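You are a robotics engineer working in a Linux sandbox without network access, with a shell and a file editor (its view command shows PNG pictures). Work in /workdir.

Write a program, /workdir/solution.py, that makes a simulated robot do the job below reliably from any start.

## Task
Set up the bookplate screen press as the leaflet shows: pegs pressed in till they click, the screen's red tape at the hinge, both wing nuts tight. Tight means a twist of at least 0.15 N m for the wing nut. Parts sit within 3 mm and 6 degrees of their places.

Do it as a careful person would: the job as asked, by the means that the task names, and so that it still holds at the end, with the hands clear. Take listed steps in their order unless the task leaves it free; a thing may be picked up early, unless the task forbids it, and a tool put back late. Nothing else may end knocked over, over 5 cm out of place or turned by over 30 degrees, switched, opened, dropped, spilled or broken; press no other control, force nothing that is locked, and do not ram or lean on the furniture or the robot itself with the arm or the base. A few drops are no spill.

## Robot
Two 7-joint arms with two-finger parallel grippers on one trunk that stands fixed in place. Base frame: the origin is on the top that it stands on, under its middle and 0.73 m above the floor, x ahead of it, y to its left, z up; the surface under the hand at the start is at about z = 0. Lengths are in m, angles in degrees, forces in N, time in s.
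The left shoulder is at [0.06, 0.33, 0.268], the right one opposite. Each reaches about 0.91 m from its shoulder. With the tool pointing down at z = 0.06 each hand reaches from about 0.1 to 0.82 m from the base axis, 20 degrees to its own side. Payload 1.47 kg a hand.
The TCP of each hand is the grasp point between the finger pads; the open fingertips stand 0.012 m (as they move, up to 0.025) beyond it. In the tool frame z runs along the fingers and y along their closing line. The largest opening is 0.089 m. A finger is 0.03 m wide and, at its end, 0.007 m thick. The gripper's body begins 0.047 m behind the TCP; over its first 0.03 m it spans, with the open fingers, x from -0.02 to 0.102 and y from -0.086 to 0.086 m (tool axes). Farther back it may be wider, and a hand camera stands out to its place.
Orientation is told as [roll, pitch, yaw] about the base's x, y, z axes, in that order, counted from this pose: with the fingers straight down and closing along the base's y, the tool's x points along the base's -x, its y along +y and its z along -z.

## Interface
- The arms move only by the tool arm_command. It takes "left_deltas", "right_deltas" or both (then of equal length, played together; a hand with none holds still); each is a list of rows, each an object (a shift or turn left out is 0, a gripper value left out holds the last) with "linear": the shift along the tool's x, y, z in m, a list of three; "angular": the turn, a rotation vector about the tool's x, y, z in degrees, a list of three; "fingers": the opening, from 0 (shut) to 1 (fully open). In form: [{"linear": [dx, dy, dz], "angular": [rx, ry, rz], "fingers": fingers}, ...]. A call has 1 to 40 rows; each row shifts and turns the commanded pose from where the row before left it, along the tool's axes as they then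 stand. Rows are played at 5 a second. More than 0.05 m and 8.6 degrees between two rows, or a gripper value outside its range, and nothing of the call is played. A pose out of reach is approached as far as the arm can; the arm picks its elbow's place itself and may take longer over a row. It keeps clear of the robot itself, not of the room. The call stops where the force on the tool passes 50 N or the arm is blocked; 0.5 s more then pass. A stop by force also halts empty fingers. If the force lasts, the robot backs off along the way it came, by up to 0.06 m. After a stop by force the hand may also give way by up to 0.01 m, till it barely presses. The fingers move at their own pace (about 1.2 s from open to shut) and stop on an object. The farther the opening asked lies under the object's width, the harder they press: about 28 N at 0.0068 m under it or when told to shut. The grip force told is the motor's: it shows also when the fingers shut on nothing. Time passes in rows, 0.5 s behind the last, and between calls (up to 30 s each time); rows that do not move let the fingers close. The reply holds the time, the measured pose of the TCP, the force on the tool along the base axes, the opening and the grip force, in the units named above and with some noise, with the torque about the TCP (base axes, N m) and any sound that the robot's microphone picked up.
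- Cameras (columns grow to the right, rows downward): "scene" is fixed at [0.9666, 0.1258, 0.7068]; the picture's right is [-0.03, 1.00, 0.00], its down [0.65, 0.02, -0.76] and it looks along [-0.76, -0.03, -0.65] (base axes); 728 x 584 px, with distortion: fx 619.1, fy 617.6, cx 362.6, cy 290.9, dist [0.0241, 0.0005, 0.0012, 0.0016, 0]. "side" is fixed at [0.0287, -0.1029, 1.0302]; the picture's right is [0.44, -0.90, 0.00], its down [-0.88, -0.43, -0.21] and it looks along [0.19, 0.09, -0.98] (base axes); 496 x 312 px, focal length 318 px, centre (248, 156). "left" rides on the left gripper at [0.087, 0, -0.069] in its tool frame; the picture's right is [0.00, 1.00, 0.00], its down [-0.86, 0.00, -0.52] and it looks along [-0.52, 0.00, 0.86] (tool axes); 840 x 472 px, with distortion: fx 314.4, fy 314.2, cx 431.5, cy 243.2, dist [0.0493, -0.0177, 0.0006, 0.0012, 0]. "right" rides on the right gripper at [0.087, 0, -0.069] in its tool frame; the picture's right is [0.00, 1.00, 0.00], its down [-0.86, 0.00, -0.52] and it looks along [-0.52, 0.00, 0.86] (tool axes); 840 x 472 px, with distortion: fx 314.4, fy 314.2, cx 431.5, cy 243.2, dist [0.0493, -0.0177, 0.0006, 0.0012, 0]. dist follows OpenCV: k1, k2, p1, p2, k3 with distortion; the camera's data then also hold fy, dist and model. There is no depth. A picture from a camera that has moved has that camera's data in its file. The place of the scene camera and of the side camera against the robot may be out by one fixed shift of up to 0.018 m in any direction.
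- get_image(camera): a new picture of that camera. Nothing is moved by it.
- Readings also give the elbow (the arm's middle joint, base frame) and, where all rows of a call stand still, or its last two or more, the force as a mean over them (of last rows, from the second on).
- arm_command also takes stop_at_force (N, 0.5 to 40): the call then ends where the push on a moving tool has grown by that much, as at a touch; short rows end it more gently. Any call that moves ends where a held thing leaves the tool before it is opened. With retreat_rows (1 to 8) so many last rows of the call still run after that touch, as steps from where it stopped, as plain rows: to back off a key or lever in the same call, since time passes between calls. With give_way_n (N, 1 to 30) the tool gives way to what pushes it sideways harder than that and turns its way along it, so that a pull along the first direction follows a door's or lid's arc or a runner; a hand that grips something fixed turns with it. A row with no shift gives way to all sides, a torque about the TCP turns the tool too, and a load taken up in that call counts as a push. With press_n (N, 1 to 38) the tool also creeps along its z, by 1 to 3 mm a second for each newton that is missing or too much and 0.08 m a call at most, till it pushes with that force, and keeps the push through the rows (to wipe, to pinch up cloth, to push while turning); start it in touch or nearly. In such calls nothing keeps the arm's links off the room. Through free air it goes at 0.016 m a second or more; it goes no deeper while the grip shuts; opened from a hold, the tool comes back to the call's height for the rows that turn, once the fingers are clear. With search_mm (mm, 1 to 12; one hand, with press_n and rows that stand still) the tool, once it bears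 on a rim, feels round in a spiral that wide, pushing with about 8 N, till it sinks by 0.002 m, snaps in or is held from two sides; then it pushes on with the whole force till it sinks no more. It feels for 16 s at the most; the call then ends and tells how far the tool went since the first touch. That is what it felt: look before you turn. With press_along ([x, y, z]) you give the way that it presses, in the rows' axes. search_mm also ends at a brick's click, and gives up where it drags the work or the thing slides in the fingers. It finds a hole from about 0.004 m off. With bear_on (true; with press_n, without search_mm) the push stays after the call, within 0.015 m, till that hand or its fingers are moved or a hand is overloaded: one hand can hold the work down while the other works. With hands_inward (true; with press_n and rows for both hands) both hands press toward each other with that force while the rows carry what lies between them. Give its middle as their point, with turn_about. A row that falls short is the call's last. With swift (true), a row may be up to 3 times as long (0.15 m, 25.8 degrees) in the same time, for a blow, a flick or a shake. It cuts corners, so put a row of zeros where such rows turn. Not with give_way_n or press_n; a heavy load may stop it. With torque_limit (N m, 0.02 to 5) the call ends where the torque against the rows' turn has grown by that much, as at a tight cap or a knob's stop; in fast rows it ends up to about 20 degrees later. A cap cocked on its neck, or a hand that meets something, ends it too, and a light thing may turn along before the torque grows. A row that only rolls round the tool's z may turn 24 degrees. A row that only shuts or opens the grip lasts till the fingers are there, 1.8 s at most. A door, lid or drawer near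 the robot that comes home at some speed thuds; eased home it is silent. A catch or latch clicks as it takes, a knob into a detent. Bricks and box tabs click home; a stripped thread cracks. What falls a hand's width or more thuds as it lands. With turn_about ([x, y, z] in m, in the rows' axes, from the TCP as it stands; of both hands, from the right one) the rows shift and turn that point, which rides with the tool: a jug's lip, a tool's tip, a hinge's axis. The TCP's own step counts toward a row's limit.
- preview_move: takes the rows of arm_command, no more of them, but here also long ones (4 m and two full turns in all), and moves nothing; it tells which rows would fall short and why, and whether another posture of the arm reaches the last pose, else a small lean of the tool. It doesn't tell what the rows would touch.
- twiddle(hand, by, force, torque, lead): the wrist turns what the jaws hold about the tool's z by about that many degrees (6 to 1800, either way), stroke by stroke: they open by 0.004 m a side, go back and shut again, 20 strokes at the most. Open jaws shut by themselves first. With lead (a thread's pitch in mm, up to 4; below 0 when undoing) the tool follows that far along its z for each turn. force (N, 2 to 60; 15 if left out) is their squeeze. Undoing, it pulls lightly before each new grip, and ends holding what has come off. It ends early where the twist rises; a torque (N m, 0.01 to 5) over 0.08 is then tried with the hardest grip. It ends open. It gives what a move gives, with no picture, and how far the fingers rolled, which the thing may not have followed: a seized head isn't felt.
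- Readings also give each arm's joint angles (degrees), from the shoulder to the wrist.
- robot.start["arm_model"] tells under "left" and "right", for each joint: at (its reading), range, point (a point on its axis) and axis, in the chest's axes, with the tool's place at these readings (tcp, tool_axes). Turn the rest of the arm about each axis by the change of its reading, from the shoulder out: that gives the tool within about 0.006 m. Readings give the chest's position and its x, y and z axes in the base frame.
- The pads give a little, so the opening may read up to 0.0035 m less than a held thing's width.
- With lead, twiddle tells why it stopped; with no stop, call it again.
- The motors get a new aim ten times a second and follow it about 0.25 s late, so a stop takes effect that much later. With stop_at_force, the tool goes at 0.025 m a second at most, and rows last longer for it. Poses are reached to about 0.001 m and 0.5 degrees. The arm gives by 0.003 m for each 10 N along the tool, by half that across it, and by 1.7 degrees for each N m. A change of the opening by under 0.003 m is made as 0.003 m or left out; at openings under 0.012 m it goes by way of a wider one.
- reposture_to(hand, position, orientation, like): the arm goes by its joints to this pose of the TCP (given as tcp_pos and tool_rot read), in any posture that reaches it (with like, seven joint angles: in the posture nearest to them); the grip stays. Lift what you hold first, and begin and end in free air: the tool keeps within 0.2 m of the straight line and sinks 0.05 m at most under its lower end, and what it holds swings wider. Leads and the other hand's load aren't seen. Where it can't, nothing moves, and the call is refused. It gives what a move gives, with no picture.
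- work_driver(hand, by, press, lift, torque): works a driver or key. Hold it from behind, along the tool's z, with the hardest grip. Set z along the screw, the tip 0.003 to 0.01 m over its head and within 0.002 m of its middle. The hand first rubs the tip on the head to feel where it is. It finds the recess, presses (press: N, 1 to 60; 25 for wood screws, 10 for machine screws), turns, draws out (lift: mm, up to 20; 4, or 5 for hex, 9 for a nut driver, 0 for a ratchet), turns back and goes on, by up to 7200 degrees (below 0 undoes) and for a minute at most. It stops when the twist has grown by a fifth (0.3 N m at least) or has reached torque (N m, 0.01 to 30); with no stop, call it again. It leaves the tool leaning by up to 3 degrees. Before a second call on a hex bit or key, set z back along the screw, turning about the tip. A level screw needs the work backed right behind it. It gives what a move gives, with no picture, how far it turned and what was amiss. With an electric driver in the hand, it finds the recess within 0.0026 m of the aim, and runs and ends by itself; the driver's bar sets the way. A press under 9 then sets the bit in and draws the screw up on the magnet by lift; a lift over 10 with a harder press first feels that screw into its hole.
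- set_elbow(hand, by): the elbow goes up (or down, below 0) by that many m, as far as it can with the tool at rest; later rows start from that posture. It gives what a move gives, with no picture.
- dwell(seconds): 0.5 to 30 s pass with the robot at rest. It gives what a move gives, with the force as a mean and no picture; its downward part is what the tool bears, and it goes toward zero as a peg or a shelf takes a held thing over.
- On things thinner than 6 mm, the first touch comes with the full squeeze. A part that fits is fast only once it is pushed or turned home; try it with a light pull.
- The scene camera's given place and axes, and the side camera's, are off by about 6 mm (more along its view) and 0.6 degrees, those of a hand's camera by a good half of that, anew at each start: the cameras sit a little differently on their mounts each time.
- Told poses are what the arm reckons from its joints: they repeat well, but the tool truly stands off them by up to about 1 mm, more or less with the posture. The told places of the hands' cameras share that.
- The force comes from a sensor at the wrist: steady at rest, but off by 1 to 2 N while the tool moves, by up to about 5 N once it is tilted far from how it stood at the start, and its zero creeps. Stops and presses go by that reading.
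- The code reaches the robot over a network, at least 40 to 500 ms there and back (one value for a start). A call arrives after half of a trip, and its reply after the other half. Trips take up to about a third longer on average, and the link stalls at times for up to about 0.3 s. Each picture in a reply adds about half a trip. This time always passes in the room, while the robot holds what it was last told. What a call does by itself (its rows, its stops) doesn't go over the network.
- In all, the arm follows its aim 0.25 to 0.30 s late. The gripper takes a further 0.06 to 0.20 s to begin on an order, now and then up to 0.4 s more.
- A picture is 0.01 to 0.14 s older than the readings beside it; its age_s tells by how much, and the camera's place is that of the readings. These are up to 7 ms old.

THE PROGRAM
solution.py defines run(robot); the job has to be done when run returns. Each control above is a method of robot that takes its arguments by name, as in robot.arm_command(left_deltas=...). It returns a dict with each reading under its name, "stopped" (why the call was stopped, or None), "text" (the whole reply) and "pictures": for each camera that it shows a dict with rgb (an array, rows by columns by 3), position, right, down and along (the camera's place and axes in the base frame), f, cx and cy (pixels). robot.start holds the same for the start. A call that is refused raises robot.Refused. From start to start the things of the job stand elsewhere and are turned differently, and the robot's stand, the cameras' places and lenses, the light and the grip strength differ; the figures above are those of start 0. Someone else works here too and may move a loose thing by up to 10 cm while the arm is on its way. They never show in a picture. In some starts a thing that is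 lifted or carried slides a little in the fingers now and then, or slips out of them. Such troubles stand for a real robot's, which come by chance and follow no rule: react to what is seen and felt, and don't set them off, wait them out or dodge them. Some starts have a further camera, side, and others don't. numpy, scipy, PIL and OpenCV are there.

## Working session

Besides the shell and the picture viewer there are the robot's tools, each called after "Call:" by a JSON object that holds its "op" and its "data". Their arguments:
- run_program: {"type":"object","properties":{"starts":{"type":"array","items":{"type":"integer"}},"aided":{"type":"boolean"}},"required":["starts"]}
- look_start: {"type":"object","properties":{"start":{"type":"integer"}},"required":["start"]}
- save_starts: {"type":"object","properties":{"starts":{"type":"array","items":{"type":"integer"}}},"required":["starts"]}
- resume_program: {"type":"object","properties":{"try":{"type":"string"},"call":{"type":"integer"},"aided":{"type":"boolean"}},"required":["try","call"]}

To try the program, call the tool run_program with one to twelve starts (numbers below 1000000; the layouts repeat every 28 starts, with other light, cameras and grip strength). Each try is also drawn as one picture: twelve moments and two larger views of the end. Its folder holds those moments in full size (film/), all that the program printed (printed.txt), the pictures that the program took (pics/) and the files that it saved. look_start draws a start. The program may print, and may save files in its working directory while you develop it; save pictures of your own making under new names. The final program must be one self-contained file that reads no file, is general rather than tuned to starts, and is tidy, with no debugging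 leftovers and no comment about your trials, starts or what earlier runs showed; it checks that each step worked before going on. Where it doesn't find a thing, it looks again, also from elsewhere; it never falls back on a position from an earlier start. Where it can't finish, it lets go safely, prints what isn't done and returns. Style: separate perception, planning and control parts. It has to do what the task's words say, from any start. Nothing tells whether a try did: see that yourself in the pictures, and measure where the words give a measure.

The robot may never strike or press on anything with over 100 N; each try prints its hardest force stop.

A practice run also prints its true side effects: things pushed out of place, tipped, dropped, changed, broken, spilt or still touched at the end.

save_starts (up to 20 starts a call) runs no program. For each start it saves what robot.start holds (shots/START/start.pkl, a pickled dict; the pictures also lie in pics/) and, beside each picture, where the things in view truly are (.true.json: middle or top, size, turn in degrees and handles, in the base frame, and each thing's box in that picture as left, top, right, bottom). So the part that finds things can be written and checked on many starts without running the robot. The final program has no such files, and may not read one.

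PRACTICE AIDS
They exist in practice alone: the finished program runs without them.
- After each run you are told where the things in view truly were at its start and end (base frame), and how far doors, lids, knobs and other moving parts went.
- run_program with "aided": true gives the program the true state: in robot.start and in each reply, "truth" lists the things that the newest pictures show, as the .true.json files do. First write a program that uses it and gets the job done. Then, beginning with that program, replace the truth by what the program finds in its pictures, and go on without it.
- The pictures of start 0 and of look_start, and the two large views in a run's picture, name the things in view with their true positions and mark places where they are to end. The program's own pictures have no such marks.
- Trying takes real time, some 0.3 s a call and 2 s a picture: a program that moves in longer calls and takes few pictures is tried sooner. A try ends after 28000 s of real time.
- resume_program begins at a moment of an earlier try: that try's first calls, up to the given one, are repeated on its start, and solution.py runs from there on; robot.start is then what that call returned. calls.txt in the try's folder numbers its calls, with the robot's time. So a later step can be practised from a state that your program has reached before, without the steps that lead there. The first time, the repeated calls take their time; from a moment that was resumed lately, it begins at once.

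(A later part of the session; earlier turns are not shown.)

```bash
cd /workdir && cat src/24_bench.py
```

```text
BOARD_CLARITY = 0.25


def locate_leaflet(views, board):
    """The leaflet's pose, from the border of its pale face against the table."""
    def contrast(poses, inner, outer):
        total = np.zeros(len(poses))
        points = np.array([transform(pose @ LEAFLET_LEAN, np.r_[inner, outer]) for pose in poses])
        for view in views:
            pale, free = (view.sample(mask, points).reshape(len(poses), 2, -1)
                          for mask in (view.paints["steel"], view.free))
            total += ((pale[:, 0] - pale[:, 1]) * free.min(1)).sum(1)
        return poses[total.argmax()]

    def lower_edge(z):
        return box([0], range(-120, 121, 10), [z])

    def side_edges(y):
        return box([0], (-y, y), range(5, 120, 6))

    half = LEAFLET_HALF_WIDTH / MM
    pose = contrast([board @ at(x) @ turn("z", yaw) for x in range(40, 110) for yaw in range(-5, 6)],
                    lower_edge(3), lower_edge(-2))
    return contrast([pose @ at(y=y) for y in range(-130, 131)],
                    side_edges(half - 3), side_edges(half + 3))


@dataclass(eq=False)
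class Thing:
    """A thing, where it was last seen, how clearly, in which views and on what level.

    A part on the press has a seat and is fast once it needs no more pressing or turning; its pose
    is in the board's frame. The visits count how often a camera was sent to make sure of it.
    """
    kind: Kind
    pose: np.ndarray
    score: float = 0.0
    views: list = ()
    floor: float = 0.0
    seat: np.ndarray = None
    fast: bool = False
    visits: int = 0

    @property
    def height(self):
        """How far it stands above its seat."""
        return self.pose[2, 3] - self.seat[2, 3]

    @property
    def middle(self):
        return transform(self.pose, self.kind.shape.middle)

    @property
    def sure(self):
        """Whether it showed too clearly to be something else."""
        return self.score > self.kind.clarity + 0.37

    @property
    def roll(self):
        """How far a wing nut on its side has rolled toward one wing."""
        lying = self.kind is NUT and slant(self.pose) > 60
        return float(np.degrees(np.arctan(self.pose[2, 0] / self.pose[2, 1]))) if lying else 0.0

    @property
    def level_pose(self):
        return self.pose @ turn("z", -self.roll)

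    @property
    def blocks(self):
        return self.kind.shape.blocks(self.pose)

    def overlaps(self, other):
        """Whether two things take the same room, so that one of them must be a mistake."""
        sizes = self.kind.shape.radius, other.kind.shape.radius
        alike = bool(self.kind.seats) == bool(other.kind.seats)
        return alike and max(sizes) < 2.5 * min(sizes) and (
            np.linalg.norm((self.middle - other.middle)[:2]) < 0.6 * max(sizes))


def fit_resting(kind, sight, views, span, others, floor=0.0, keep=4):
    """The best fit of a thing that rests or leans on a line of sight, given by two points."""
    guesses = []
    for rest in kind.rests:
        middle = transform(shift(z=floor) @ rest, kind.shape.middle)
        place = sight[0] + (sight[1] - sight[0]) * (middle - sight[0])[2] / (sight[1] - sight[0])[2]
        period = kind.period if slant(rest) < 1 else 360
        guesses += [shift(*place) @ turn("z", yaw) @ shift(*-middle) @ shift(z=floor) @ rest
                    for yaw in range(0, max(1, period - 9), 10)]
    middles = np.array([transform(pose, kind.shape.middle) for pose in guesses])
    depths = np.min([block.distance(middles) for block in others], axis=0)
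    guesses = [pose for pose, depth in zip(guesses, depths) if depth > min(0, depths.max() - MM)]
    fitter = Fitter(kind.shape, guesses[0], views, others, span)
    fit = fitter.search(guesses, kind.spreads, keep=keep)
    leaning = fitter.refine(fit.pose, (5, 5, 5, 10, 10, 10), reach=4 + kind.shape.radius / (15 * MM))
    return max(fit, replace(leaning, edge=leaning.edge - 0.12), key=lambda fit: fit.score)


def fit_closely(thing, sight, views, others):
    """The best fit near a known thing, with each of its rests tried by itself."""
    kind = thing.kind
    return max((fit_resting(replace(kind, rests=[rest]), sight, views,
                            0.4 * kind.shape.radius + 4 * MM, others, thing.floor, keep=2)
                for rest in kind.rests), key=lambda fit: fit.score)


def fit_load(views, load, height_known=False):
    """Where a held part is in the tool frame now; it may have slid or swung between the pads.

    The hand's own camera does not tell a shift along the line of sight, so the part is taken to
    have slid downward unless its height is known from a touch.
    """
    tool = views[0].tool
    pose, axes = tool @ load.pose, turn("z", heading(tool, 1) - 90)[:3, :3]
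    spreads = (2, 1, 0.2, 0.5, 3, 0.5) if height_known else (0.5, 1, 2, 0.5, 3, 0.5)
    fitter = Fitter(load.kind.shape, pose, [view.carried_to(tool) for view in views])
    fit = fitter.refine(pose, np.minimum(spreads, (2, 1, 2, 0.5, 0.7, 0.5)), axes)
    grip = rigid(axes, transform(tool, (0, 0, finger_reach(load.width) - 5 * MM)))
    slides = (np.outer(np.arange(-6, 7, 1.5), axes[:, 0]) if height_known
              else np.outer(np.arange(-10.5, 4, 1.5), UP))
    guesses = [shift(*slide * MM) @ grip @ turn("y", swing) @ invert(grip) @ pose
               for slide in slides for swing in range(-30, 31, 6)]

    def belief(fit):
        return fit.score - min(0.2, 0.015 * gap(fit.pose, pose)[1])

    slid = fitter.refine(max(map(fitter.judge, guesses), key=belief).pose, spreads, axes)
    return invert(tool) @ (slid if belief(slid) > belief(fit) + 0.05 else fit).pose


def fit_offered(views, kind, pose):
    """Where a part is that one hand holds out, from views of both hands."""
    fitter = Fitter(kind.shape, pose, views, span=6 * MM)
    fit = fitter.refine(pose, (1, 1, 1, 2, 2, 2), reach=4)
    found = fitter.search([pose], (3, 3, 3, 5, 5, 5), views[-1].pose[:3, :3])
    return (found if found.score > fit.score + 0.08 else fit).pose


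class Bench:
    """What is known of the press, of the things round it and of the room.

    Till the board is found, the leaflet and the wall cover all the places where they may stand.
    """
    SEARCH_ORDER = [SCREEN, PLATEN, JAW, YELLOW_PEG, BLACK_PEG, RACK, JAW_REST, SPACER, NUT,
                    SQUEEGEE]
    BROAD = BOARD, PLATEN.shape, SCREEN.shape, RACK.shape, JAW_REST.shape

    def __init__(self, free_to_y):
        self.board, self.loose, self.fitted = None, [], []
        self.leaflet = leaflet_blocks(shift(0.46), 0.5)
        self.walls = [Block.around(shift(0.37, free_to_y), box((0, 600), (-400, 0), (0, 900)))]

    def set_board(self, board):
        """Lays out the room round the board, which stands at the same place in it at first."""
        self.board, self.table = board, board
        self.leaflet = leaflet_blocks(board @ at(55), 0.29)
        self.walls = [Block.around(board, box((-40, 600), (-1000, -600), (0, 900))),
                      Block.around(board, box((270, 600), (-900, 900), (0, 900)))]
        grid = transform(board, level_grid((-0.15, 0, 0), 0.6, 25 * MM)).reshape(-1, 3)
        self.grid = grid[self.inset(grid) > 0]
        self.seen = np.zeros(len(self.grid))

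    def inset(self, points):
        """How far some points lie inside the table's edge."""
        local = transform(invert(self.table), points)[:, :2]
        return np.minimum(local - TABLE_TOP.min(0)[:2], TABLE_TOP.max(0)[:2] - local).min(1)

    def fitted_blocks(self, but=None):
        return [block for part in self.fitted if part is not but
                for block in part.kind.shape.blocks(self.board @ part.pose)]

    def press_blocks(self, but=None):
        return [] if self.board is None else BOARD.blocks(self.board) + self.fitted_blocks(but)

    def loose_blocks(self, but=None):
        return [block for thing in self.loose if thing is not but for block in thing.blocks]

    def blocks(self, but=None):
        """Everything that stands on the table."""
        return MAST + self.leaflet + self.press_blocks(but) + self.loose_blocks(but)

    def bodies(self, broad):
        """Shapes and poses of the known things on which another may come to lie, or of the rest."""
        bodies = [(BOARD, self.board), *((thing.kind.shape, thing.pose) for thing in self.loose),
                  *((part.kind.shape, self.board @ part.pose) for part in self.fitted)]
        return [(shape, pose) for shape, pose in bodies if (shape in self.BROAD) == broad]

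    def body_blocks(self, broad):
        return [block for shape, pose in self.bodies(broad) for block in shape.blocks(pose)]

    def floors(self, points):
        """The height at which a small thing would lie over each of some points."""
        return np.max([block.top(points) for block in self.body_blocks(True)], axis=0)

    @property
    def spots(self):
        """Where a small thing would be over each point of the grid."""
        return self.grid + np.outer(self.floors(self.grid) + 8 * MM, UP)

    def known(self, kind):
        return [thing for thing in self.loose if thing.kind is kind]

    def part_in(self, seat):
        return next((part for part in self.fitted if part.seat is seat), None)

    def missing(self, kind):
        """How many things of a kind are neither on the press nor surely known to lie somewhere."""
        counted = self.fitted + [thing for thing in self.loose if thing.sure]
        return max(0, max(1, len(kind.seats)) - sum(thing.kind is kind for thing in counted))

    def doubt(self, place):
        """Marks the surroundings of a place as wanting a new look."""
        away = np.linalg.norm((self.grid - place)[:, :2], axis=1)
        self.seen = np.where(away < 0.16, np.minimum(self.seen, 6 * (away - 0.16)), self.seen)

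    def next_to_see(self, reachable):
        """The middle of the patch that most wants a look; it then counts as tried."""
        spots = self.spots
        bare = np.min([block.distance(spots) for block in self.blocks() + self.walls], 0) > 0
        want = np.exp(-2 * self.seen) * bare * reachable(self.grid)
        near = np.linalg.norm(self.grid[:, None, :2] - self.grid[:, :2], axis=2) < 0.08
        best = ((near @ want) * np.sqrt(want)).argmax()
        self.seen += 0.3 * near[best]
        return spots[best]

    def measure_board(self, views, blocks=()):
        """The board's pose as the arm that took some close views reckons it there, or None."""
        fitter = Fitter(BOARD, self.board, views, [*self.fitted_blocks(), *self.loose_blocks(),
                                                   *blocks], span=25 * MM)
        spreads = (2, 2, 0.7, 0.15, 0.15, 0.7)
        fit = max((fitter.refine(self.board, spreads, reach=reach) for reach in (3, 8)),
                  key=lambda fit: fit.edge)
        if fit.edge < BOARD_CLARITY + 0.15:
            moved = fitter.search([shift(*step) @ self.board @ turn("z", yaw) for yaw in (-6, 0, 6)
                                   for step in level_grid(np.zeros(3), 0.1, 0.05).reshape(-1, 3)],
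                                  (5, 5, 0.7, 0.15, 0.15, 3))
            fit = max(fit, replace(moved, edge=moved.edge - 0.2), key=lambda fit: fit.edge)
        if fit.edge < BOARD_CLARITY:
            return None
        self.board = shift(*fit.pose[:2, 3]) @ turn("z", heading(fit.pose))
        return fit.pose

    def inspect(self, part, view):
        """Measures a part that was set into its seat; tells whether it is there."""
        kind, seat, board = part.kind, part.seat, self.measure_board([view])
        if board is None:
            return False
        fitter = Fitter(kind.shape, board @ seat, [view], self.blocks(but=part))
        turns = range(0, 180, 10) if kind is NUT else [0]
        guesses = [board @ seat @ shift(z=height) @ turn("z", yaw)
                   for height in np.arange(0, kind.play + MM, 1.5 * MM) for yaw in turns]
        best = sorted(map(fitter.judge, guesses), key=lambda fit: -fit.score)[:3]
        fit = max((fitter.refine(guess.pose, (0.5, 0.5, 1.5, 1, 1, 3), reach=2.5) for guess in best),
                  key=lambda fit: fit.score)
        off = invert(board @ seat) @ fit.pose
        if not fit.convinces(kind, expected=True) or np.linalg.norm(off[:2, 3]) > 2.8 * MM:
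            return False
        part.pose = seat @ off
        if part.fast:
            part.pose = shift(z=-part.height) @ part.pose
        return True

    def remeasure(self, thing, view):
        """Measures a thing anew in a close view; tells whether it is still there."""
        kind, others = thing.kind, self.blocks(but=thing)
        single = Fitter(kind.shape, thing.pose, [view], others)
        sight, views = (view.eye, thing.middle), [view, *thing.views]
        known = Fitter(kind.shape, thing.pose, views, others).refine(thing.pose, kind.spreads)
        found = fit_closely(thing, sight, views, others)
        joint = found if found.score > known.score + 0.04 else known
        fit = single.refine(joint.pose, np.minimum(kind.spreads, (2, 2, 0.5, 2, 2, 4)))
        alone = fit_closely(thing, sight, [view], others) if thing.views else found
        if alone.score > fit.score + 0.15:
            fit, views = alone, [view]
        if not fit.convinces(kind, expected=True):
            self.forget(thing)
            return False
        agrees = np.linalg.norm(transform(fit.pose, kind.shape.middle) - thing.middle) < 4 * MM
        thing.pose, thing.score, thing.views = fit.pose, max(fit.score, agrees * thing.score), views[:2]
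        return True

    def forget(self, thing):
        self.loose.remove(thing)
        self.doubt(thing.middle)

    def review(self, view):
        """Checks the things that a view should show; then looks for missing ones."""
        for thing in list(self.loose):
            kind, distance = thing.kind, np.linalg.norm(view.eye - thing.middle)
            if view.shows(thing.middle[None])[0] and distance < 0.4:
                fitter = Fitter(kind.shape, thing.pose, [view], self.blocks(but=thing))
                fit = fitter.refine(thing.pose, kind.spreads, reach=5)
                if fit.share > 0.7 and fit.edge < 0.75 * kind.clarity:
                    self.forget(thing)
                elif fit.share > 0.7 and distance < 0.26 and not thing.sure:
                    self.remeasure(thing, view)
        self.discover([view])

    def discover(self, views):
        """Looks in some views for all the things that are missing."""
        for atop, by_colour, kind in itertools.product((False, True), (True, False),
                                                       self.SEARCH_ORDER):
            if self.missing(kind) and (kind.seats or not atop):
                self._discover(kind, views, [seed for view in views
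                                             for seed in self._seeds(kind, view, by_colour, atop)])
        for view in views:
            closeness = np.minimum(1, (0.27 / np.linalg.norm(self.grid - view.eye, axis=1)) ** 2)
            self.seen += closeness * view.shows(self.spots, self.blocks() + view.robot)

    def _discover(self, kind, views, seeds):
        radius, blocks, found = kind.shape.radius, self.blocks(), []
        for _, misfit, place, floor, view in sorted(seeds, key=lambda seed: seed[0])[:12]:
            if all(np.linalg.norm((thing.middle - place)[:2]) > radius or thing.score < 1
                   for thing in found):
                witnesses = sorted((v for v in views if v is not view and v.shows(place[None])[0]),
                                   key=lambda v: np.linalg.norm(v.eye - place))[:1]
                fit = fit_resting(kind, (view.eye, place), [view] + witnesses,
                                  (0.4 + misfit) * radius + 2 * MM, blocks, floor)
                thing = Thing(kind, fit.pose, fit.score * min(1.0, fit.share + 0.2),
                              [view] + witnesses, floor)
                if (fit.convinces(kind) and self.inset([thing.middle]) > 6 * MM
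                        and all(block.distance(thing.middle) > 6 * MM for block in view.robot)):
                    found.append(thing)
        for thing in sorted(found, key=lambda thing: -thing.score):
            rivals = [other for other in self.loose if other.overlaps(thing)]
            if self.missing(kind) and all(other.score < thing.score for other in rivals):
                self.loose = [other for other in self.loose if other not in rivals] + [thing]
        unsure = [thing for thing in self.known(kind) if not thing.sure]
        for thing in sorted(unsure, key=lambda thing: -thing.score)[2 * self.missing(kind):]:
            self.loose.remove(thing)

    def _unexplained(self, kind, view, by_colour, atop):
        """The mask of a kind's colour, or of all edges, where no known thing explains them.

        It covers either the open table or the tops of the broad things.
        """
        def cover(blocks, grow):
            return view.cover([block.corners for block in blocks], grow)

        mask = view.paints[kind.paint] if by_colour else np.linalg.norm(view.edges, axis=2) > 0.5
        mask = (np.uint8(mask) & np.uint8(view.free) & view.cover([transform(self.table, TABLE_TOP)])
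                & (1 - cover(MAST + self.leaflet + view.robot + self.body_blocks(False), 3)))
        if not atop:
            stands = [thing for thing in self.loose if by_colour and kind.seats
                      and not thing.kind.seats]
            return mask & (1 - cover(self.press_blocks() + [
                block for thing in self.loose if thing not in stands for block in thing.blocks], 3))
        for shape, pose in () if by_colour else self.bodies(True):
            mask &= 1 - Sketch(view, shape, pose).strokes()
        return mask & cover(self.body_blocks(True), 3 + int(kind.shape.radius / MM))

    def _seeds(self, kind, view, by_colour, atop):
        """The unexplained patches of about the right size: rank, misfit, place and floor of each."""
        mask = cv2.morphologyEx(self._unexplained(kind, view, by_colour, atop), cv2.MORPH_CLOSE,
                                disc(3))
        radius = kind.shape.radius
        height = transform(kind.rests[-1 if atop else 0], kind.shape.middle)[2]
        for contour in cv2.findContours(mask, cv2.RETR_LIST, cv2.CHAIN_APPROX_SIMPLE)[0]:
            if len(contour) > 3:
                rim = np.float32(view.ground(contour.astype(float), height)[:, :2])
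                middle, sides, _ = cv2.minAreaRect(rim)
                size = np.hypot(*sides) / (2 * radius)
                if 0.4 < size < 1.9 + 0.4 * atop and min(sides) > 0.15 * radius:
                    place = np.r_[middle, height]
                    floor = self._floor_along(view.eye, place, radius) if atop else 0.0
                    nearer = floor / (view.eye[2] - height)
                    place, misfit = place + nearer * (view.eye - place), abs(size * (1 - nearer) - 1)
                    yield np.linalg.norm(view.eye - place) + 0.2 * misfit, misfit, place, floor, view

    def _floor_along(self, eye, place, radius):
        """The level on which a thing lies that is seen from an eye as if at a place on the table."""
        levels = np.arange(60, -1, -2) * MM
        middles = place + np.outer(levels / (eye - place)[2], eye - place)
        footprint = level_grid(np.zeros(3), 0.4 * radius, 0.4 * radius).reshape(-1, 1, 3)
        floors = self.floors((middles + footprint).reshape(-1, 3)).reshape(len(footprint), -1)
        floors = np.median(floors, axis=0)
        first = np.argmax(floors > levels - MM)
        return min(floors[first], levels[first] + 2 * MM)
```

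```bash
cd /workdir && cat src/30_planning.py
```

```text
# ======================================================================================
# Planning
# ======================================================================================

def skin(corners, spacing):
    """Points spread over the surface of the box around some corners."""
    ticks = [np.linspace(a, b, int(np.ceil((b - a) / spacing)) + 1)
             for a, b in zip(corners.min(0), corners.max(0))]
    grid = np.stack(np.meshgrid(*ticks, indexing="ij"), -1)
    inner = np.zeros(grid.shape[:3], bool)
    inner[1:-1, 1:-1, 1:-1] = True
    return grid[~inner]


@lru_cache(maxsize=None)
def hand_skin(opening, coarse=False):
    """Points on the fingers and on the rest of the hand, in the tool frame."""
    fingers, scale = finger_boxes(opening), 2.5 * MM if coarse else MM
    return (np.vstack([skin(corners, 5 * scale) for corners in fingers[:4]]),
            np.vstack([skin(corners, 8 * scale) for corners in fingers[4:]]
                      + [skin(corners, 16 * MM) for corners in HAND_BOXES]))


class Obstacles:
    """Blocks stacked into arrays, so that the distance to all of them is quickly found."""

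    def __init__(self, blocks):
        self.blocks = blocks
        self.poses, self.halves, self.radii = (np.array([getattr(block, name) for block in blocks])
                                               for name in ("pose", "half", "radius"))

    def _distances(self, points, chosen):
        local = (points - self.poses[chosen, None, :3, 3]) @ self.poses[chosen, :3, :3]
        excess = np.abs(local) - self.halves[chosen, None]
        outside = np.linalg.norm(np.maximum(excess, 0), axis=2)
        return (outside + np.minimum(excess.max(2), 0)).min(1) - self.radii[chosen]

    def clearance(self, points, radius=0.0, enough=0.05):
        """The least distance from some spheres to the blocks, capped at what is enough."""
        points = points.reshape(-1, 3)
        middle = (points.min(0) + points.max(0)) / 2
        spread = np.linalg.norm(points - middle, axis=1).max() + radius + enough
        near = self._distances(middle, slice(None)) < spread
        return float((self._distances(points, near) - radius).min(initial=enough))


class Kinematics:
    """One arm's joints: forward and inverse, for many postures at once."""
    LINK_RADIUS = 55 * MM
    BERTH = 35 * MM     # how far the robot keeps one arm from the other

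    def __init__(self, start, side):
        model = start["arm_model"][side]
        chest = rigid(np.array(start["chest axes"]).T, start["chest position"])
        self.zero = np.array(model["at"], float)
        self.low, self.high = np.array(model["range"], float).T
        self.points = transform(chest, model["point"])
        self.axes = np.array(model["axis"]) @ chest[:3, :3].T
        self.axes /= np.linalg.norm(self.axes, axis=1, keepdims=True)
        axes = Rotation.from_matrix(np.array(model["tool_axes"]).T).as_matrix()
        self.tool = chest @ rigid(axes, model["tcp"])
        self.base = self.points[0]
        self.sense = np.sign(self.axes[0, 2])

    def forward(self, joints):
        """Tool poses, and each joint's point and axis, for rows of joint angles."""
        angles = np.radians(np.atleast_2d(joints) - self.zero)
        chain = np.tile(np.eye(4), (len(angles), 1, 1))
        points, axes = np.empty((2, len(angles), 7, 3))
        for k, (point, axis) in enumerate(zip(self.points, self.axes)):
            points[:, k] = chain[:, :3, :3] @ point + chain[:, :3, 3]
            axes[:, k] = chain[:, :3, :3] @ axis
            cross, angle = np.cross(np.eye(3), axis), angles[:, k, None, None]
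            link = np.tile(np.eye(4), (len(angles), 1, 1))
            link[:, :3, :3] += np.sin(angle) * cross + (1 - np.cos(angle)) * (cross @ cross)
            link[:, :3, 3] = point - link[:, :3, :3] @ point
            chain = chain @ link
        return chain @ self.tool, points, axes

    def solve(self, targets, seed=None):
        """Elbow-up postures for tool poses, and whether each reaches its pose."""
        targets = np.reshape(targets, (-1, 4, 4))
        joints = self._guess(targets) if seed is None else np.broadcast_to(seed, (len(targets), 7))
        free = np.array([1, 1, 0.1, 1, 1, 1, 1])
        for _ in range(30):
            tools, points, axes = self.forward(joints)
            spin = targets[:, :3, :3] @ tools[:, :3, :3].transpose(0, 2, 1)
            error = np.c_[targets[:, :3, 3] - tools[:, :3, 3],
                          0.3 * Rotation.from_matrix(spin).as_rotvec()]
            reached = np.linalg.norm(error, axis=1) < 0.5 * MM
            if reached.all():
                break
            levers = np.cross(axes, tools[:, None, :3, 3] - points)
            slopes = np.concatenate([levers, 0.3 * axes], axis=2) * free[:, None]
            normal = slopes.transpose(0, 2, 1) @ slopes + 1e-4 * np.eye(6)
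            step = np.degrees(slopes @ np.linalg.solve(normal, error[..., None]))[..., 0] * free
            step /= np.maximum(1, np.abs(step).max(1, keepdims=True) / 20)
            joints = joints + step
            if seed is None:
                joints[:, 6] = (joints[:, 6] + 180) % 360 - 180
            joints[:, :6] = np.clip(joints[:, :6], self.low[:6], self.high[:6])
        return joints, reached

    def bearing(self, points):
        """The angle of the first joint that faces each point."""
        away = points - self.base
        return self.sense * np.degrees(np.arctan2(away[..., 1], away[..., 0]))

    def _guess(self, targets):
        joints = np.tile([0.0, -10, 0, 135, 0, 55, 0], (len(targets), 1))
        joints[:, 0] = self.bearing(targets[:, :3, 3] - 0.22 * targets[:, :3, 2])
        tools, _, axes = self.forward(joints)
        spin = tools[:, :3, :3].transpose(0, 2, 1) @ targets[:, :3, :3]
        twist = np.arctan2(spin[:, 1, 0] - spin[:, 0, 1], spin[:, 0, 0] + spin[:, 1, 1])
        joints[:, 6] = np.degrees(twist) * np.sign((axes[:, 6] * tools[:, :3, 2]).sum(1))
        return joints

    def strain(self, joints):
        """Zero for an easy posture; one and more near a joint's end or a singular posture."""
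        joints = np.atleast_2d(joints)
        easy = np.array([(-120, 120), (-60, 55), (-40, 40), (60, 160), (-70, 70), (30, 110),
                         (-140, 140)])
        hard = np.array([(-170, 170), (-100, 90), (-100, 100), (20, 177), (-130, 130), (10, 160),
                         (-168, 168)])
        share = (joints[..., None] - easy) / (hard - easy)
        return (np.maximum(share, 0) ** 2).max((1, 2))

    def link_spheres(self, joints):
        """Middles of the spheres that fill the upper arm, the forearm and the wrist."""
        _, points, _ = self.forward(joints)
        shares = np.linspace(0, 1, 7)[:, None]
        return np.concatenate([points[:, a, None] * (1 - shares) + points[:, b, None] * shares
                               for a, b in ((1, 3), (3, 4), (4, 6))], axis=1)

    def blocks(self, joints, tool, opening, berth=0.0):
        """The whole arm as an obstacle, with a berth round its foot and links."""
        radii = self.LINK_RADIUS + 5 * MM + berth * np.repeat([1.6, 1, 1], 7)
        return (self.column(berth)
                + [Block(shift(*middle), np.zeros(3), radius)
                   for middle, radius in zip(self.link_spheres(joints)[0], radii)]
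                + [Block.around(tool, corners) for corners in HAND_BOXES + finger_boxes(opening)])

    def column(self, berth=0.0):
        """The fixed foot of the arm."""
        foot = shift(*self.base[:2])
        return [Block.around(foot, box((0, 0), (0, 0), (0, 170)), 48 * MM + berth),
                Block.around(foot, box((0, 0), (0, 0), (220, 280)), 68 * MM + 1.6 * berth),
                Block.around(foot, box((0, 0), (0, 0), (-80, -50)), 78 * MM),
                Block.around(foot, box((-100, -40), (-30, 30), (0, 70)))]

    def keep_out(self):
        """Where round its foot and round the mast the robot refuses to put the hand."""
        foot = shift(*self.base[:2])
        return [Block.around(foot, box((12, 12), (0, 0), (0, 85)), 73 * MM),
                Block.around(foot, box((0, 0), (0, 0), (85, 220)), 63 * MM),
                Block.around(np.eye(4), box((0, 0), (0, 0), (0, 35)), 54 * MM)]


class Router:
    """Finds a clear way between two postures, high enough to pass over unseen things.

    A way is a list of postures between which all joints turn evenly.
    """
    MARGIN, CRUISE = 15 * MM, 75 * MM
    WEIGHTS = np.array([1, 1, 1, 0.8, 0.5, 0.5, 0.3])

    def __init__(self, kinematics, blocks, points, start, goal):
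        self.kinematics, self.points, self.ends = kinematics, points, np.array([start, goal])
        self.for_links = Obstacles(blocks)
        self.for_hand = Obstacles(blocks + kinematics.column() + kinematics.keep_out())
        self.end_tools = kinematics.forward(self.ends)[0]
        self.end_rooms = np.array([*map(self._room, self.end_tools,
                                        kinematics.link_spheres(self.ends))])
        self.margin, self.most_strain = self.MARGIN, max(1.0, *kinematics.strain(self.ends))

    @classmethod
    def swing(cls, a, b):
        """How far apart two postures are; the joints near the hand count for less."""
        return (np.abs(b - a) * cls.WEIGHTS).max(-1)

    def _room(self, tool, spheres):
        return min(self.for_hand.clearance(transform(tool, self.points), enough=self.MARGIN),
                   self.for_links.clearance(spheres, Kinematics.LINK_RADIUS, self.MARGIN))

    def _lowest(self, tools):
        return (tools[:, 2, :3] @ self.points.T).min(1) + tools[:, 2, 3]

    def _clear(self, a, b):
        """Whether a stretch is clear; near an end of the way it may be as tight and low as that."""
        postures = np.linspace(b, a, int(self.swing(a, b) / 2) + 1, endpoint=False)
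        tools = self.kinematics.forward(postures)[0]
        from_ends = tools[:, None, :3, 3] - self.end_tools[:, :3, 3]
        climb = self._lowest(self.end_tools) - 13 * MM + np.linalg.norm(from_ends[..., :2], axis=2)
        if ((self._lowest(tools) < np.minimum(self.CRUISE, climb.min(1))).any()
                or self.kinematics.strain(postures).max() > self.most_strain + 0.01):
            return False
        needed = self.end_rooms - 2 * MM + 0.05 * np.linalg.norm(from_ends, axis=2)
        needed = np.minimum(self.margin, needed.min(1))
        spheres = self.kinematics.link_spheres(postures)
        return all(self._room(tools[k], spheres[k]) >= needed[k]
                   for k in sorted(range(len(tools)), key=lambda k: k % 5))

    def route(self):
        """The way, or None."""
        for ways, self.margin in itertools.product((self._over_the_top, self._by_trees),
                                                   (self.MARGIN, 0.6 * self.MARGIN)):
            for way in ways():
                if all(map(self._clear, way, way[1:])):
                    return self._shortened(way)
        return None

    def _over_the_top(self):
        yield list(self.ends)
        for height in (0.13, 0.17, 0.22, 0.28):
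            tools = self.end_tools.copy()
            tools[:, 2, 3] = np.maximum(tools[:, 2, 3], height)
            tops, reached = self.kinematics.solve(tools, self.ends)
            yield [self.ends[0], *tops[reached], self.ends[1]]

    def _by_trees(self):
        """Grows a tree of clear stretches from each end; yields a way where the two meet."""
        def closest(tree, posture):
            return tree[self.swing(np.array([way[-1] for way in tree]), posture).argmin()]

        random, trees = np.random.default_rng(0), [[[end]] for end in self.ends]
        for side in (0, 1) * 1000:
            target = (np.average(self.ends, axis=0, weights=random.random(2))
                      + random.normal(size=7) * (30, 25, 10, 25, 25, 25, 40))
            way = closest(trees[side], target)
            share = min(1, random.uniform(2, 20) / self.swing(way[-1], target))
            step = way[-1] + share * (target - way[-1])
            if self._clear(way[-1], step):
                trees[side].append([*way, step])
                other = closest(trees[1 - side], step)
                if self._clear(step, other[-1]):
                    yield [*way, step, *other[::-1]][::1 - 2 * side]

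    def _shortened(self, way):
        """A way without the stops that can be left out."""
        if len(way) < 3:
            return way
        skip = next((k for k in range(len(way) - 1, 1, -1) if self._clear(way[0], way[k])), 1)
        return [way[0], *self._shortened(way[skip:])]


def sight_pose(target, distance, yaw, lean):
    """The tool pose that shows a point in the free part of the picture.

    The line of sight has the given compass direction and leans that far from the vertical.
    """
    return (shift(*target) @ turn("z", yaw) @ turn("y", -lean) @ shift(z=distance)
            @ turn("y", 20) @ DOWN @ shift(*-CAMERA_SEAT))
```

```bash
cd /workdir && cat src/32_choice.py
```

```text
STAND_OFF = 45 * MM
LIFT = 16 * MM
HOVER = 10 * MM
HANDOVER_GAP = 9 * MM
DEAREST = 3.0


def raised(pose, height):
    return shift(z=height) @ pose


def backed(tool, distance):
    return tool @ shift(z=-distance)


def way_out(tool):
    """The poses through which a part is lifted: straight up, then back along the fingers."""
    return [raised(tool, LIFT), backed(raised(tool, LIFT), STAND_OFF - LIFT)]


def load_skin(load):
    """Points on a held part, in the tool frame."""
    shape = load.kind.shape
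    return transform(load.pose, np.vstack([shape.corners, *shape.dabs.values()]))


def all_round(kind, choices):
    """Some grasps in each of the turns that leave a kind of thing looking the same."""
    return [replace(grasp, tips=twin @ grasp.tips) for grasp in choices for twin in kind.twins]


def from_above(tool):
    """Whether the fingers point down well enough, and close level enough, to work on a table."""
    return tool[2, 2] < -0.45 and abs(tool[2, 1]) < 0.3


def nominal_load(kind, grasp):
    return Load(kind, invert(grasp.tool), grasp.width)


def seating_tools(load, seat):
    """The tool poses with which a held part sits in a seat."""
    return [seat @ twin @ invert(load.pose) for twin in load.kind.twins]


def nearest(poses, pose):
    """Of some poses, the one that is turned least from another."""
    return max(poses, key=lambda other: np.trace(other[:3, :3].T @ pose[:3, :3]))


@dataclass
class Plan:
    """A tool pose that was chosen for one arm; for a pick also the grasp, and whether the other
    hand is to take the thing over."""
    side: str
    tool: np.ndarray
    joints: np.ndarray
    opening: float
    cost: float
    grasp: Grasp = None
    passed_on: bool = False


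def cheapest_of(plans):
    return min(filter(None, plans), key=lambda plan: plan.cost, default=None)


class Planner:
    """Chooses tool poses for one arm: easy to reach and with room round the hand.

    Poses near the shunned ones, which have failed before, count as dearer.
    """

    def __init__(self, side, kinematics, blocks, shunned=()):
        self.side, self.kinematics, self.shunned = side, kinematics, shunned
        self.for_links, self.for_load = Obstacles(blocks), Obstacles(blocks + kinematics.column())
        self.for_hand = Obstacles(self.for_load.blocks + kinematics.keep_out())
        self.mast = Obstacles(MAST)

    def crowding(self, way, joints, opening):
        """Zero where the arm has plenty of room along some poses, infinite where it has none."""
        fingers, body = hand_skin(opening)
        if any(self.for_hand.clearance(transform(pose, fingers), enough=2 * MM) < 0.8 * MM
               for pose in way):
            return np.inf
        links = self.kinematics.link_spheres(joints)
        room = min(self.for_links.clearance(links, Kinematics.LINK_RADIUS),
                   *[self.for_hand.clearance(transform(pose, body)) for pose in way])
        if room < 4 * MM:
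            return np.inf
        beside = self.for_hand.clearance(transform(raised(way[0], 5 * MM), fingers), enough=7 * MM)
        berth = min(self.mast.clearance(transform(way[0], body), enough=65 * MM) - 20 * MM,
                    self.mast.clearance(links, Kinematics.LINK_RADIUS))
        return (max(0, 1 - beside / (7 * MM)) + max(0, 1 - room / (25 * MM))
                + 0.7 * np.clip((45 * MM - berth) / (15 * MM), 0, 1))

    def cheapest(self, ways, openings, costs=0.0, limit=np.inf, allowed=lambda way: True,
                 choices=None):
        """The best of some ways, each a list of poses of which the first is the goal, or None.

        Of a way's openings the first is the best; the others are for lack of room. The choices
        are the grasps that belong to the ways.
        """
        if not len(ways):
            return None
        ways, openings = np.array(ways), np.minimum(MAX_OPENING, openings).round(3)
        openings = np.broadcast_to(openings, (len(ways), openings.shape[-1]))
        joints, reached = self.kinematics.solve(ways[:, 0])
        ends, also_reached = self.kinematics.solve(ways[:, -1], joints)
        strains = np.maximum(self.kinematics.strain(joints), self.kinematics.strain(ends))
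        costs = np.where(reached & also_reached & (strains < 1), costs + 1.5 * strains, np.inf)
        for failed in self.shunned:
            costs += [2 * close(way[0], failed, 20 * MM, 12) for way in ways]
        best = None
        for k in np.argsort(costs):
            if costs[k] >= limit:
                break
            for rank, opening in enumerate(openings[k] if allowed(ways[k]) else ()):
                cost = costs[k] + 0.3 * rank ** 2 + self.crowding(ways[k], joints[k], opening)
                if cost < limit:
                    limit = cost
                    best = Plan(self.side, ways[k, 0], joints[k], opening, cost, choices and choices[k])
                if cost < costs[k] + 0.4:
                    break
        return best

    def sight(self, target, distance, yaw, lean):
        """A pose from which the camera has a free view of a point, if possible the one asked."""
        def unhidden(way):
            eye = transform(way[0], CAMERA_SEAT)
            points = level_grid(target + (0, 0, 10 * MM), 12 * MM, 12 * MM).reshape(-1, 3)
            return not any(block.hides(points, eye).any() and block.distance(target) > 8 * MM
                           for block in self.for_load.blocks)

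        swerves = list(itertools.product(range(-160, 181, 20), (0, -15, 15, 30)))
        ways = [[sight_pose(target, distance, yaw + round_by, lean + lean_by)]
                for round_by, lean_by in swerves]
        return self.cheapest(ways, [MAX_OPENING], np.abs(swerves).sum(1) / 150, allowed=unhidden)

    def pick(self, thing, choices, limit=np.inf, near=None):
        """The best way to apply one of some grasps to a thing, if need be near a given tool pose."""
        def lifts_freely(way):
            return all(self.for_load.clearance(points + (lifted - way[0])[:3, 3], enough=4 * MM)
                       > needed for lifted in way[-2:])

        pose, points = thing.level_pose, load_skin(thing)
        beside = self.for_load.clearance(points + 4 * MM * UP, enough=4 * MM)
        needed = np.clip(beside - 0.7 * MM, -2 * MM, 3 * MM)
        choices = [grasp for grasp in choices if from_above(tool := pose @ grasp.tool)
                   and (near is None or close(tool, near, 12 * MM, 12))]
        ways = [[backed(tool, STAND_OFF * share) for share in (0, 0.4, 1)] + way_out(tool)
                for tool in (pose @ grasp.tool for grasp in choices)]
        openings = [grasp.width + grasp.slack + np.array([14, 7, 4]) * MM for grasp in choices]
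        return self.cheapest(ways, openings, np.array([grasp.cost for grasp in choices]), limit,
                             lifts_freely, choices)

    def put(self, load, seat):
        """The best way to set a held part into a seat."""
        ways = [[raised(tool, (load.kind.rims[0] + HOVER) * share) for share in (0, 0.5, 1)]
                for tool in seating_tools(load, seat)]
        return self.cheapest(ways, load.width + np.array([8, 4]) * MM)

    def set_down(self, load, like, places, costs):
        """The best way to lay a held part on one of some places, the same way up as in a pose."""
        shape = load.kind.shape
        rest = shift(*-transform(like, shape.middle)[:2],
                     -transform(like, shape.corners)[:, 2].min()) @ like
        tool = rest @ invert(load.pose)
        lowest = transform(tool, np.vstack(finger_boxes(load.width))).min(0)[2]
        tools = [shift(*place) @ turn("z", yaw) @ raised(tool, max(MM, 1.5 * MM - lowest))
                 for place in places for yaw in range(0, 360, 30)]
        return self.cheapest([[tool, *way_out(tool)] for tool in tools],
                             load.width + np.array([14, 7]) * MM, np.repeat(costs, 12))

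    def screw(self, nut):
        """The tool pose halfway through a stroke of half a turn on a nut; the camera faces out."""
        away = nut[:3, 3] - self.kinematics.base
        tool = (shift(*nut[:3, 3]) @ turn("z", 180 + np.degrees(np.arctan2(away[1], away[0])))
                @ NUT_GRIP.tool)
        way = [tool @ turn("z", angle) for angle in (0, -45, 45, -90, 90)]
        return self.cheapest([way], [WING_ROOM])


def hands_fit(giver_opening, taker, taker_opening):
    """The room between two hands at a handover; taker is one tool's pose in the other's frame."""
    giver = Obstacles([Block.around(np.eye(4), corners)
                       for corners in finger_boxes(giver_opening) + HAND_BOXES])
    fingers, body = hand_skin(taker_opening)
    return min(min(giver.clearance(transform(backed(taker, back), fingers)),
                   giver.clearance(transform(backed(taker, back), body)) - 8 * MM)
               for back in (0, 15 * MM, STAND_OFF))


def plan_handover(giver, taker, load, seat):
    """Plans for two arms by which a held part passes to a grasp that can seat it, or None."""
    options = []
    for grasp in (grasp for grasp in load.kind.puts if slant(grasp.tips) < 20):
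        put = taker.put(nominal_load(load.kind, grasp), seat)
        for twin in load.kind.twins if put else ():
            other = load.pose @ twin @ grasp.tool
            if np.abs(other[:3, 1]).max() > 0.992:
                room = hands_fit(load.width + HANDOVER_GAP, other, grasp.width + HANDOVER_GAP)
                blind = other[2, 0] < -0.5
                if room > MM:
                    options.append((put.cost + grasp.cost + blind - min(room / (10 * MM), 0.5),
                                    other, grasp))
    best, least = None, np.inf
    for cost, other, grasp in sorted(options, key=lambda option: option[0])[:4]:
        give, take = meeting(giver, taker, load, other, grasp)
        if give and (total := cost + give.cost + take.cost) < least:
            best, least = (give, replace(take, grasp=grasp, cost=total)), total
    return best


def meeting(giver, taker, load, other, grasp):
    """Where two hands best meet, both slanting down, with the taker at a pose on the giver."""
    across = np.array([0, 0, 1]) - other[:3, 2]
    up = -np.array([0, 0, 1]) - other[:3, 2]
    up = up if np.linalg.norm(up) > 0.3 else np.array([1.0, 0, 0])
    axes = np.array([across, np.cross(up, across), np.cross(across, np.cross(up, across))])
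    frame = rigid((axes / np.linalg.norm(axes, axis=1, keepdims=True)).T,
                  transform(load.pose, load.kind.shape.middle))
    toward = 90 * np.sign(taker.kinematics.base[1])
    tools = np.array([shift(x, y, z) @ turn("z", toward + yaw) @ turn("x", roll) @ invert(frame)
                      for x in (0.2, 0.26, 0.32) for y in (-0.08, 0, 0.08) for z in (0.11, 0.15)
                      for yaw in (-50, -25, 0, 25, 50) for roll in (-25, 0, 25)])
    costs = tools[:, 2, 3]
    for planner, poses in ((giver, tools), (taker, tools @ other)):
        joints, reached = planner.kinematics.solve(poses)
        costs = costs + np.where(reached, planner.kinematics.strain(joints), np.inf)
    best, least = (None, None), 2.5
    for tool in tools[np.argsort(costs)[:40]]:
        plans = [planner.cheapest([[pose, backed(pose, 2 * STAND_OFF)]],
                                  [width + HANDOVER_GAP], limit=min(least, 1.5))
                 for planner, pose, width in ((giver, tool, load.width),
                                              (taker, tool @ other, grasp.width))]
        if all(plans) and (cost := sum(plan.cost for plan in plans)) < least:
            best, least = plans, cost
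        if least < 0.4:
            break
    return best


def plan_fetch(planners, thing, seat):
    """The pick with which a thing can be brought to a seat, by one hand if possible, or None."""
    kind, best, least = thing.kind, None, DEAREST
    for grasp in sorted(kind.puts, key=lambda grasp: grasp.cost):
        for planner in planners:
            pick = planner.pick(thing, all_round(kind, [grasp]), least)
            put = pick and planner.put(nominal_load(kind, grasp), seat)
            if put and pick.cost + put.cost < least:
                best, least = pick, pick.cost + put.cost
    if best:
        return best
    for grasp in kind.takes:
        for planner, other in (planners, planners[::-1]):
            pick = planner.pick(thing, all_round(kind, [grasp]), least)
            passing = pick and plan_handover(planner, other, nominal_load(kind, grasp), seat)
            if passing and pick.cost + passing[1].cost < least:
                best, least = replace(pick, passed_on=True), pick.cost + passing[1].cost
    return best


def loose_grasps(thing):
    """Grasps from all round that will do for moving a thing, though they may turn it a little."""
    corners = transform(thing.level_pose, thing.kind.shape.corners)
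    height = max(corners[:, 2].min() + 2.5 * MM, corners[:, 2].max() - 22 * MM)
    _, sides, along = cv2.minAreaRect(np.float32(corners[:, :2] / MM))
    along += 90 * (sides[1] > sides[0])
    end = np.clip(max(sides) / 2 - 8, 0, 18)
    leans = LEANS + (-45, 45, -60, 60)
    for skew in range(-90, 90, 15):
        base = shift(*thing.middle[:2], height) @ turn("z", along + skew)
        span = 2 * np.abs(transform(invert(base), corners)[:, 1]).max() / MM
        places = [(0, leans), (-10, [0]), (10, [0])] + [(-end, leans), (end, leans)] * (not skew)
        for offset, its_leans in places if span < MAX_OPENING / MM - 7 else ():
            yield from grasps(invert(thing.level_pose) @ base @ at(offset), min(sides), its_leans,
                              BOTH_WAYS, (span - min(sides)) / min(sides) + abs(offset) / 30,
                              span - min(sides))


def righting(thing):
    """The turn that tips a thing toward upright if none of its grasps suits the way it lies."""
    kind, pose = thing.kind, thing.level_pose
    if any(from_above(tool := pose @ grasp.tool) and slant(tool) < 40
           for grasp in all_round(kind, [*kind.puts, *kind.takes])):
        return np.eye(4)
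    axis = np.cross(pose[:3, 2], UP) if pose[2, 2] > -0.7 else pose[:3, 0] * (1, 1, 0)
    angle = min(np.arccos(pose[2, 2]), np.radians(75))
    return nudge(np.r_[0, 0, 0, angle * axis / np.linalg.norm(axis)])


def plan_shift(planners, thing):
    """The best pick with which a thing can be moved to another place on the table, or None."""
    tipped, choices = righting(thing) @ thing.level_pose, []
    for grasp in [*all_round(thing.kind, thing.kind.puts), *loose_grasps(thing)]:
        if from_above(tool := tipped @ grasp.tool):
            choices.append(replace(grasp, cost=grasp.cost + slant(tool) / 90))
    return cheapest_of(planner.pick(thing, choices) for planner in planners)


def free_places(planners, bench, kind, shun):
    """Roomy places on the table within easy reach of both arms, away from a point, with costs."""
    grid, blocks = bench.grid, bench.blocks() + bench.walls
    blocks += [block for planner in planners for block in planner.kinematics.column()]
    room = np.min([block.distance(grid + (0, 0, height)) for block in blocks
                   for height in (5 * MM, 90 * MM)], axis=0)
    room = np.minimum(room, bench.inset(grid)) - kind.shape.radius
    reaches = np.array([np.linalg.norm((grid - planner.kinematics.base)[:, :2], axis=1)
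                        for planner in planners])
    costs = (2 * np.maximum(0, 1 - room / (55 * MM)) + 10 * np.maximum(0, 0.27 - reaches.min(0))
             + 2 * np.maximum(0, reaches.max(0) - 0.6) + 3 * np.maximum(0, reaches.min(0) - 0.5))
    away = np.linalg.norm((grid - shun)[:, :2], axis=1) - kind.shape.radius
    fit = (room > 12 * MM) & (away > 40 * MM)
    order = np.flatnonzero(fit)[np.argsort(costs[fit])][:30]
    return grid[order], costs[order]


def probe_offsets(radius):
    """Small shifts round a middle, the middle first, with which to feel for a hole."""
    angles = np.radians([0, 180, 60, 240, 120, 300])
    return [np.zeros(2), *(radius * np.c_[np.cos(angles), np.sin(angles)])]
```

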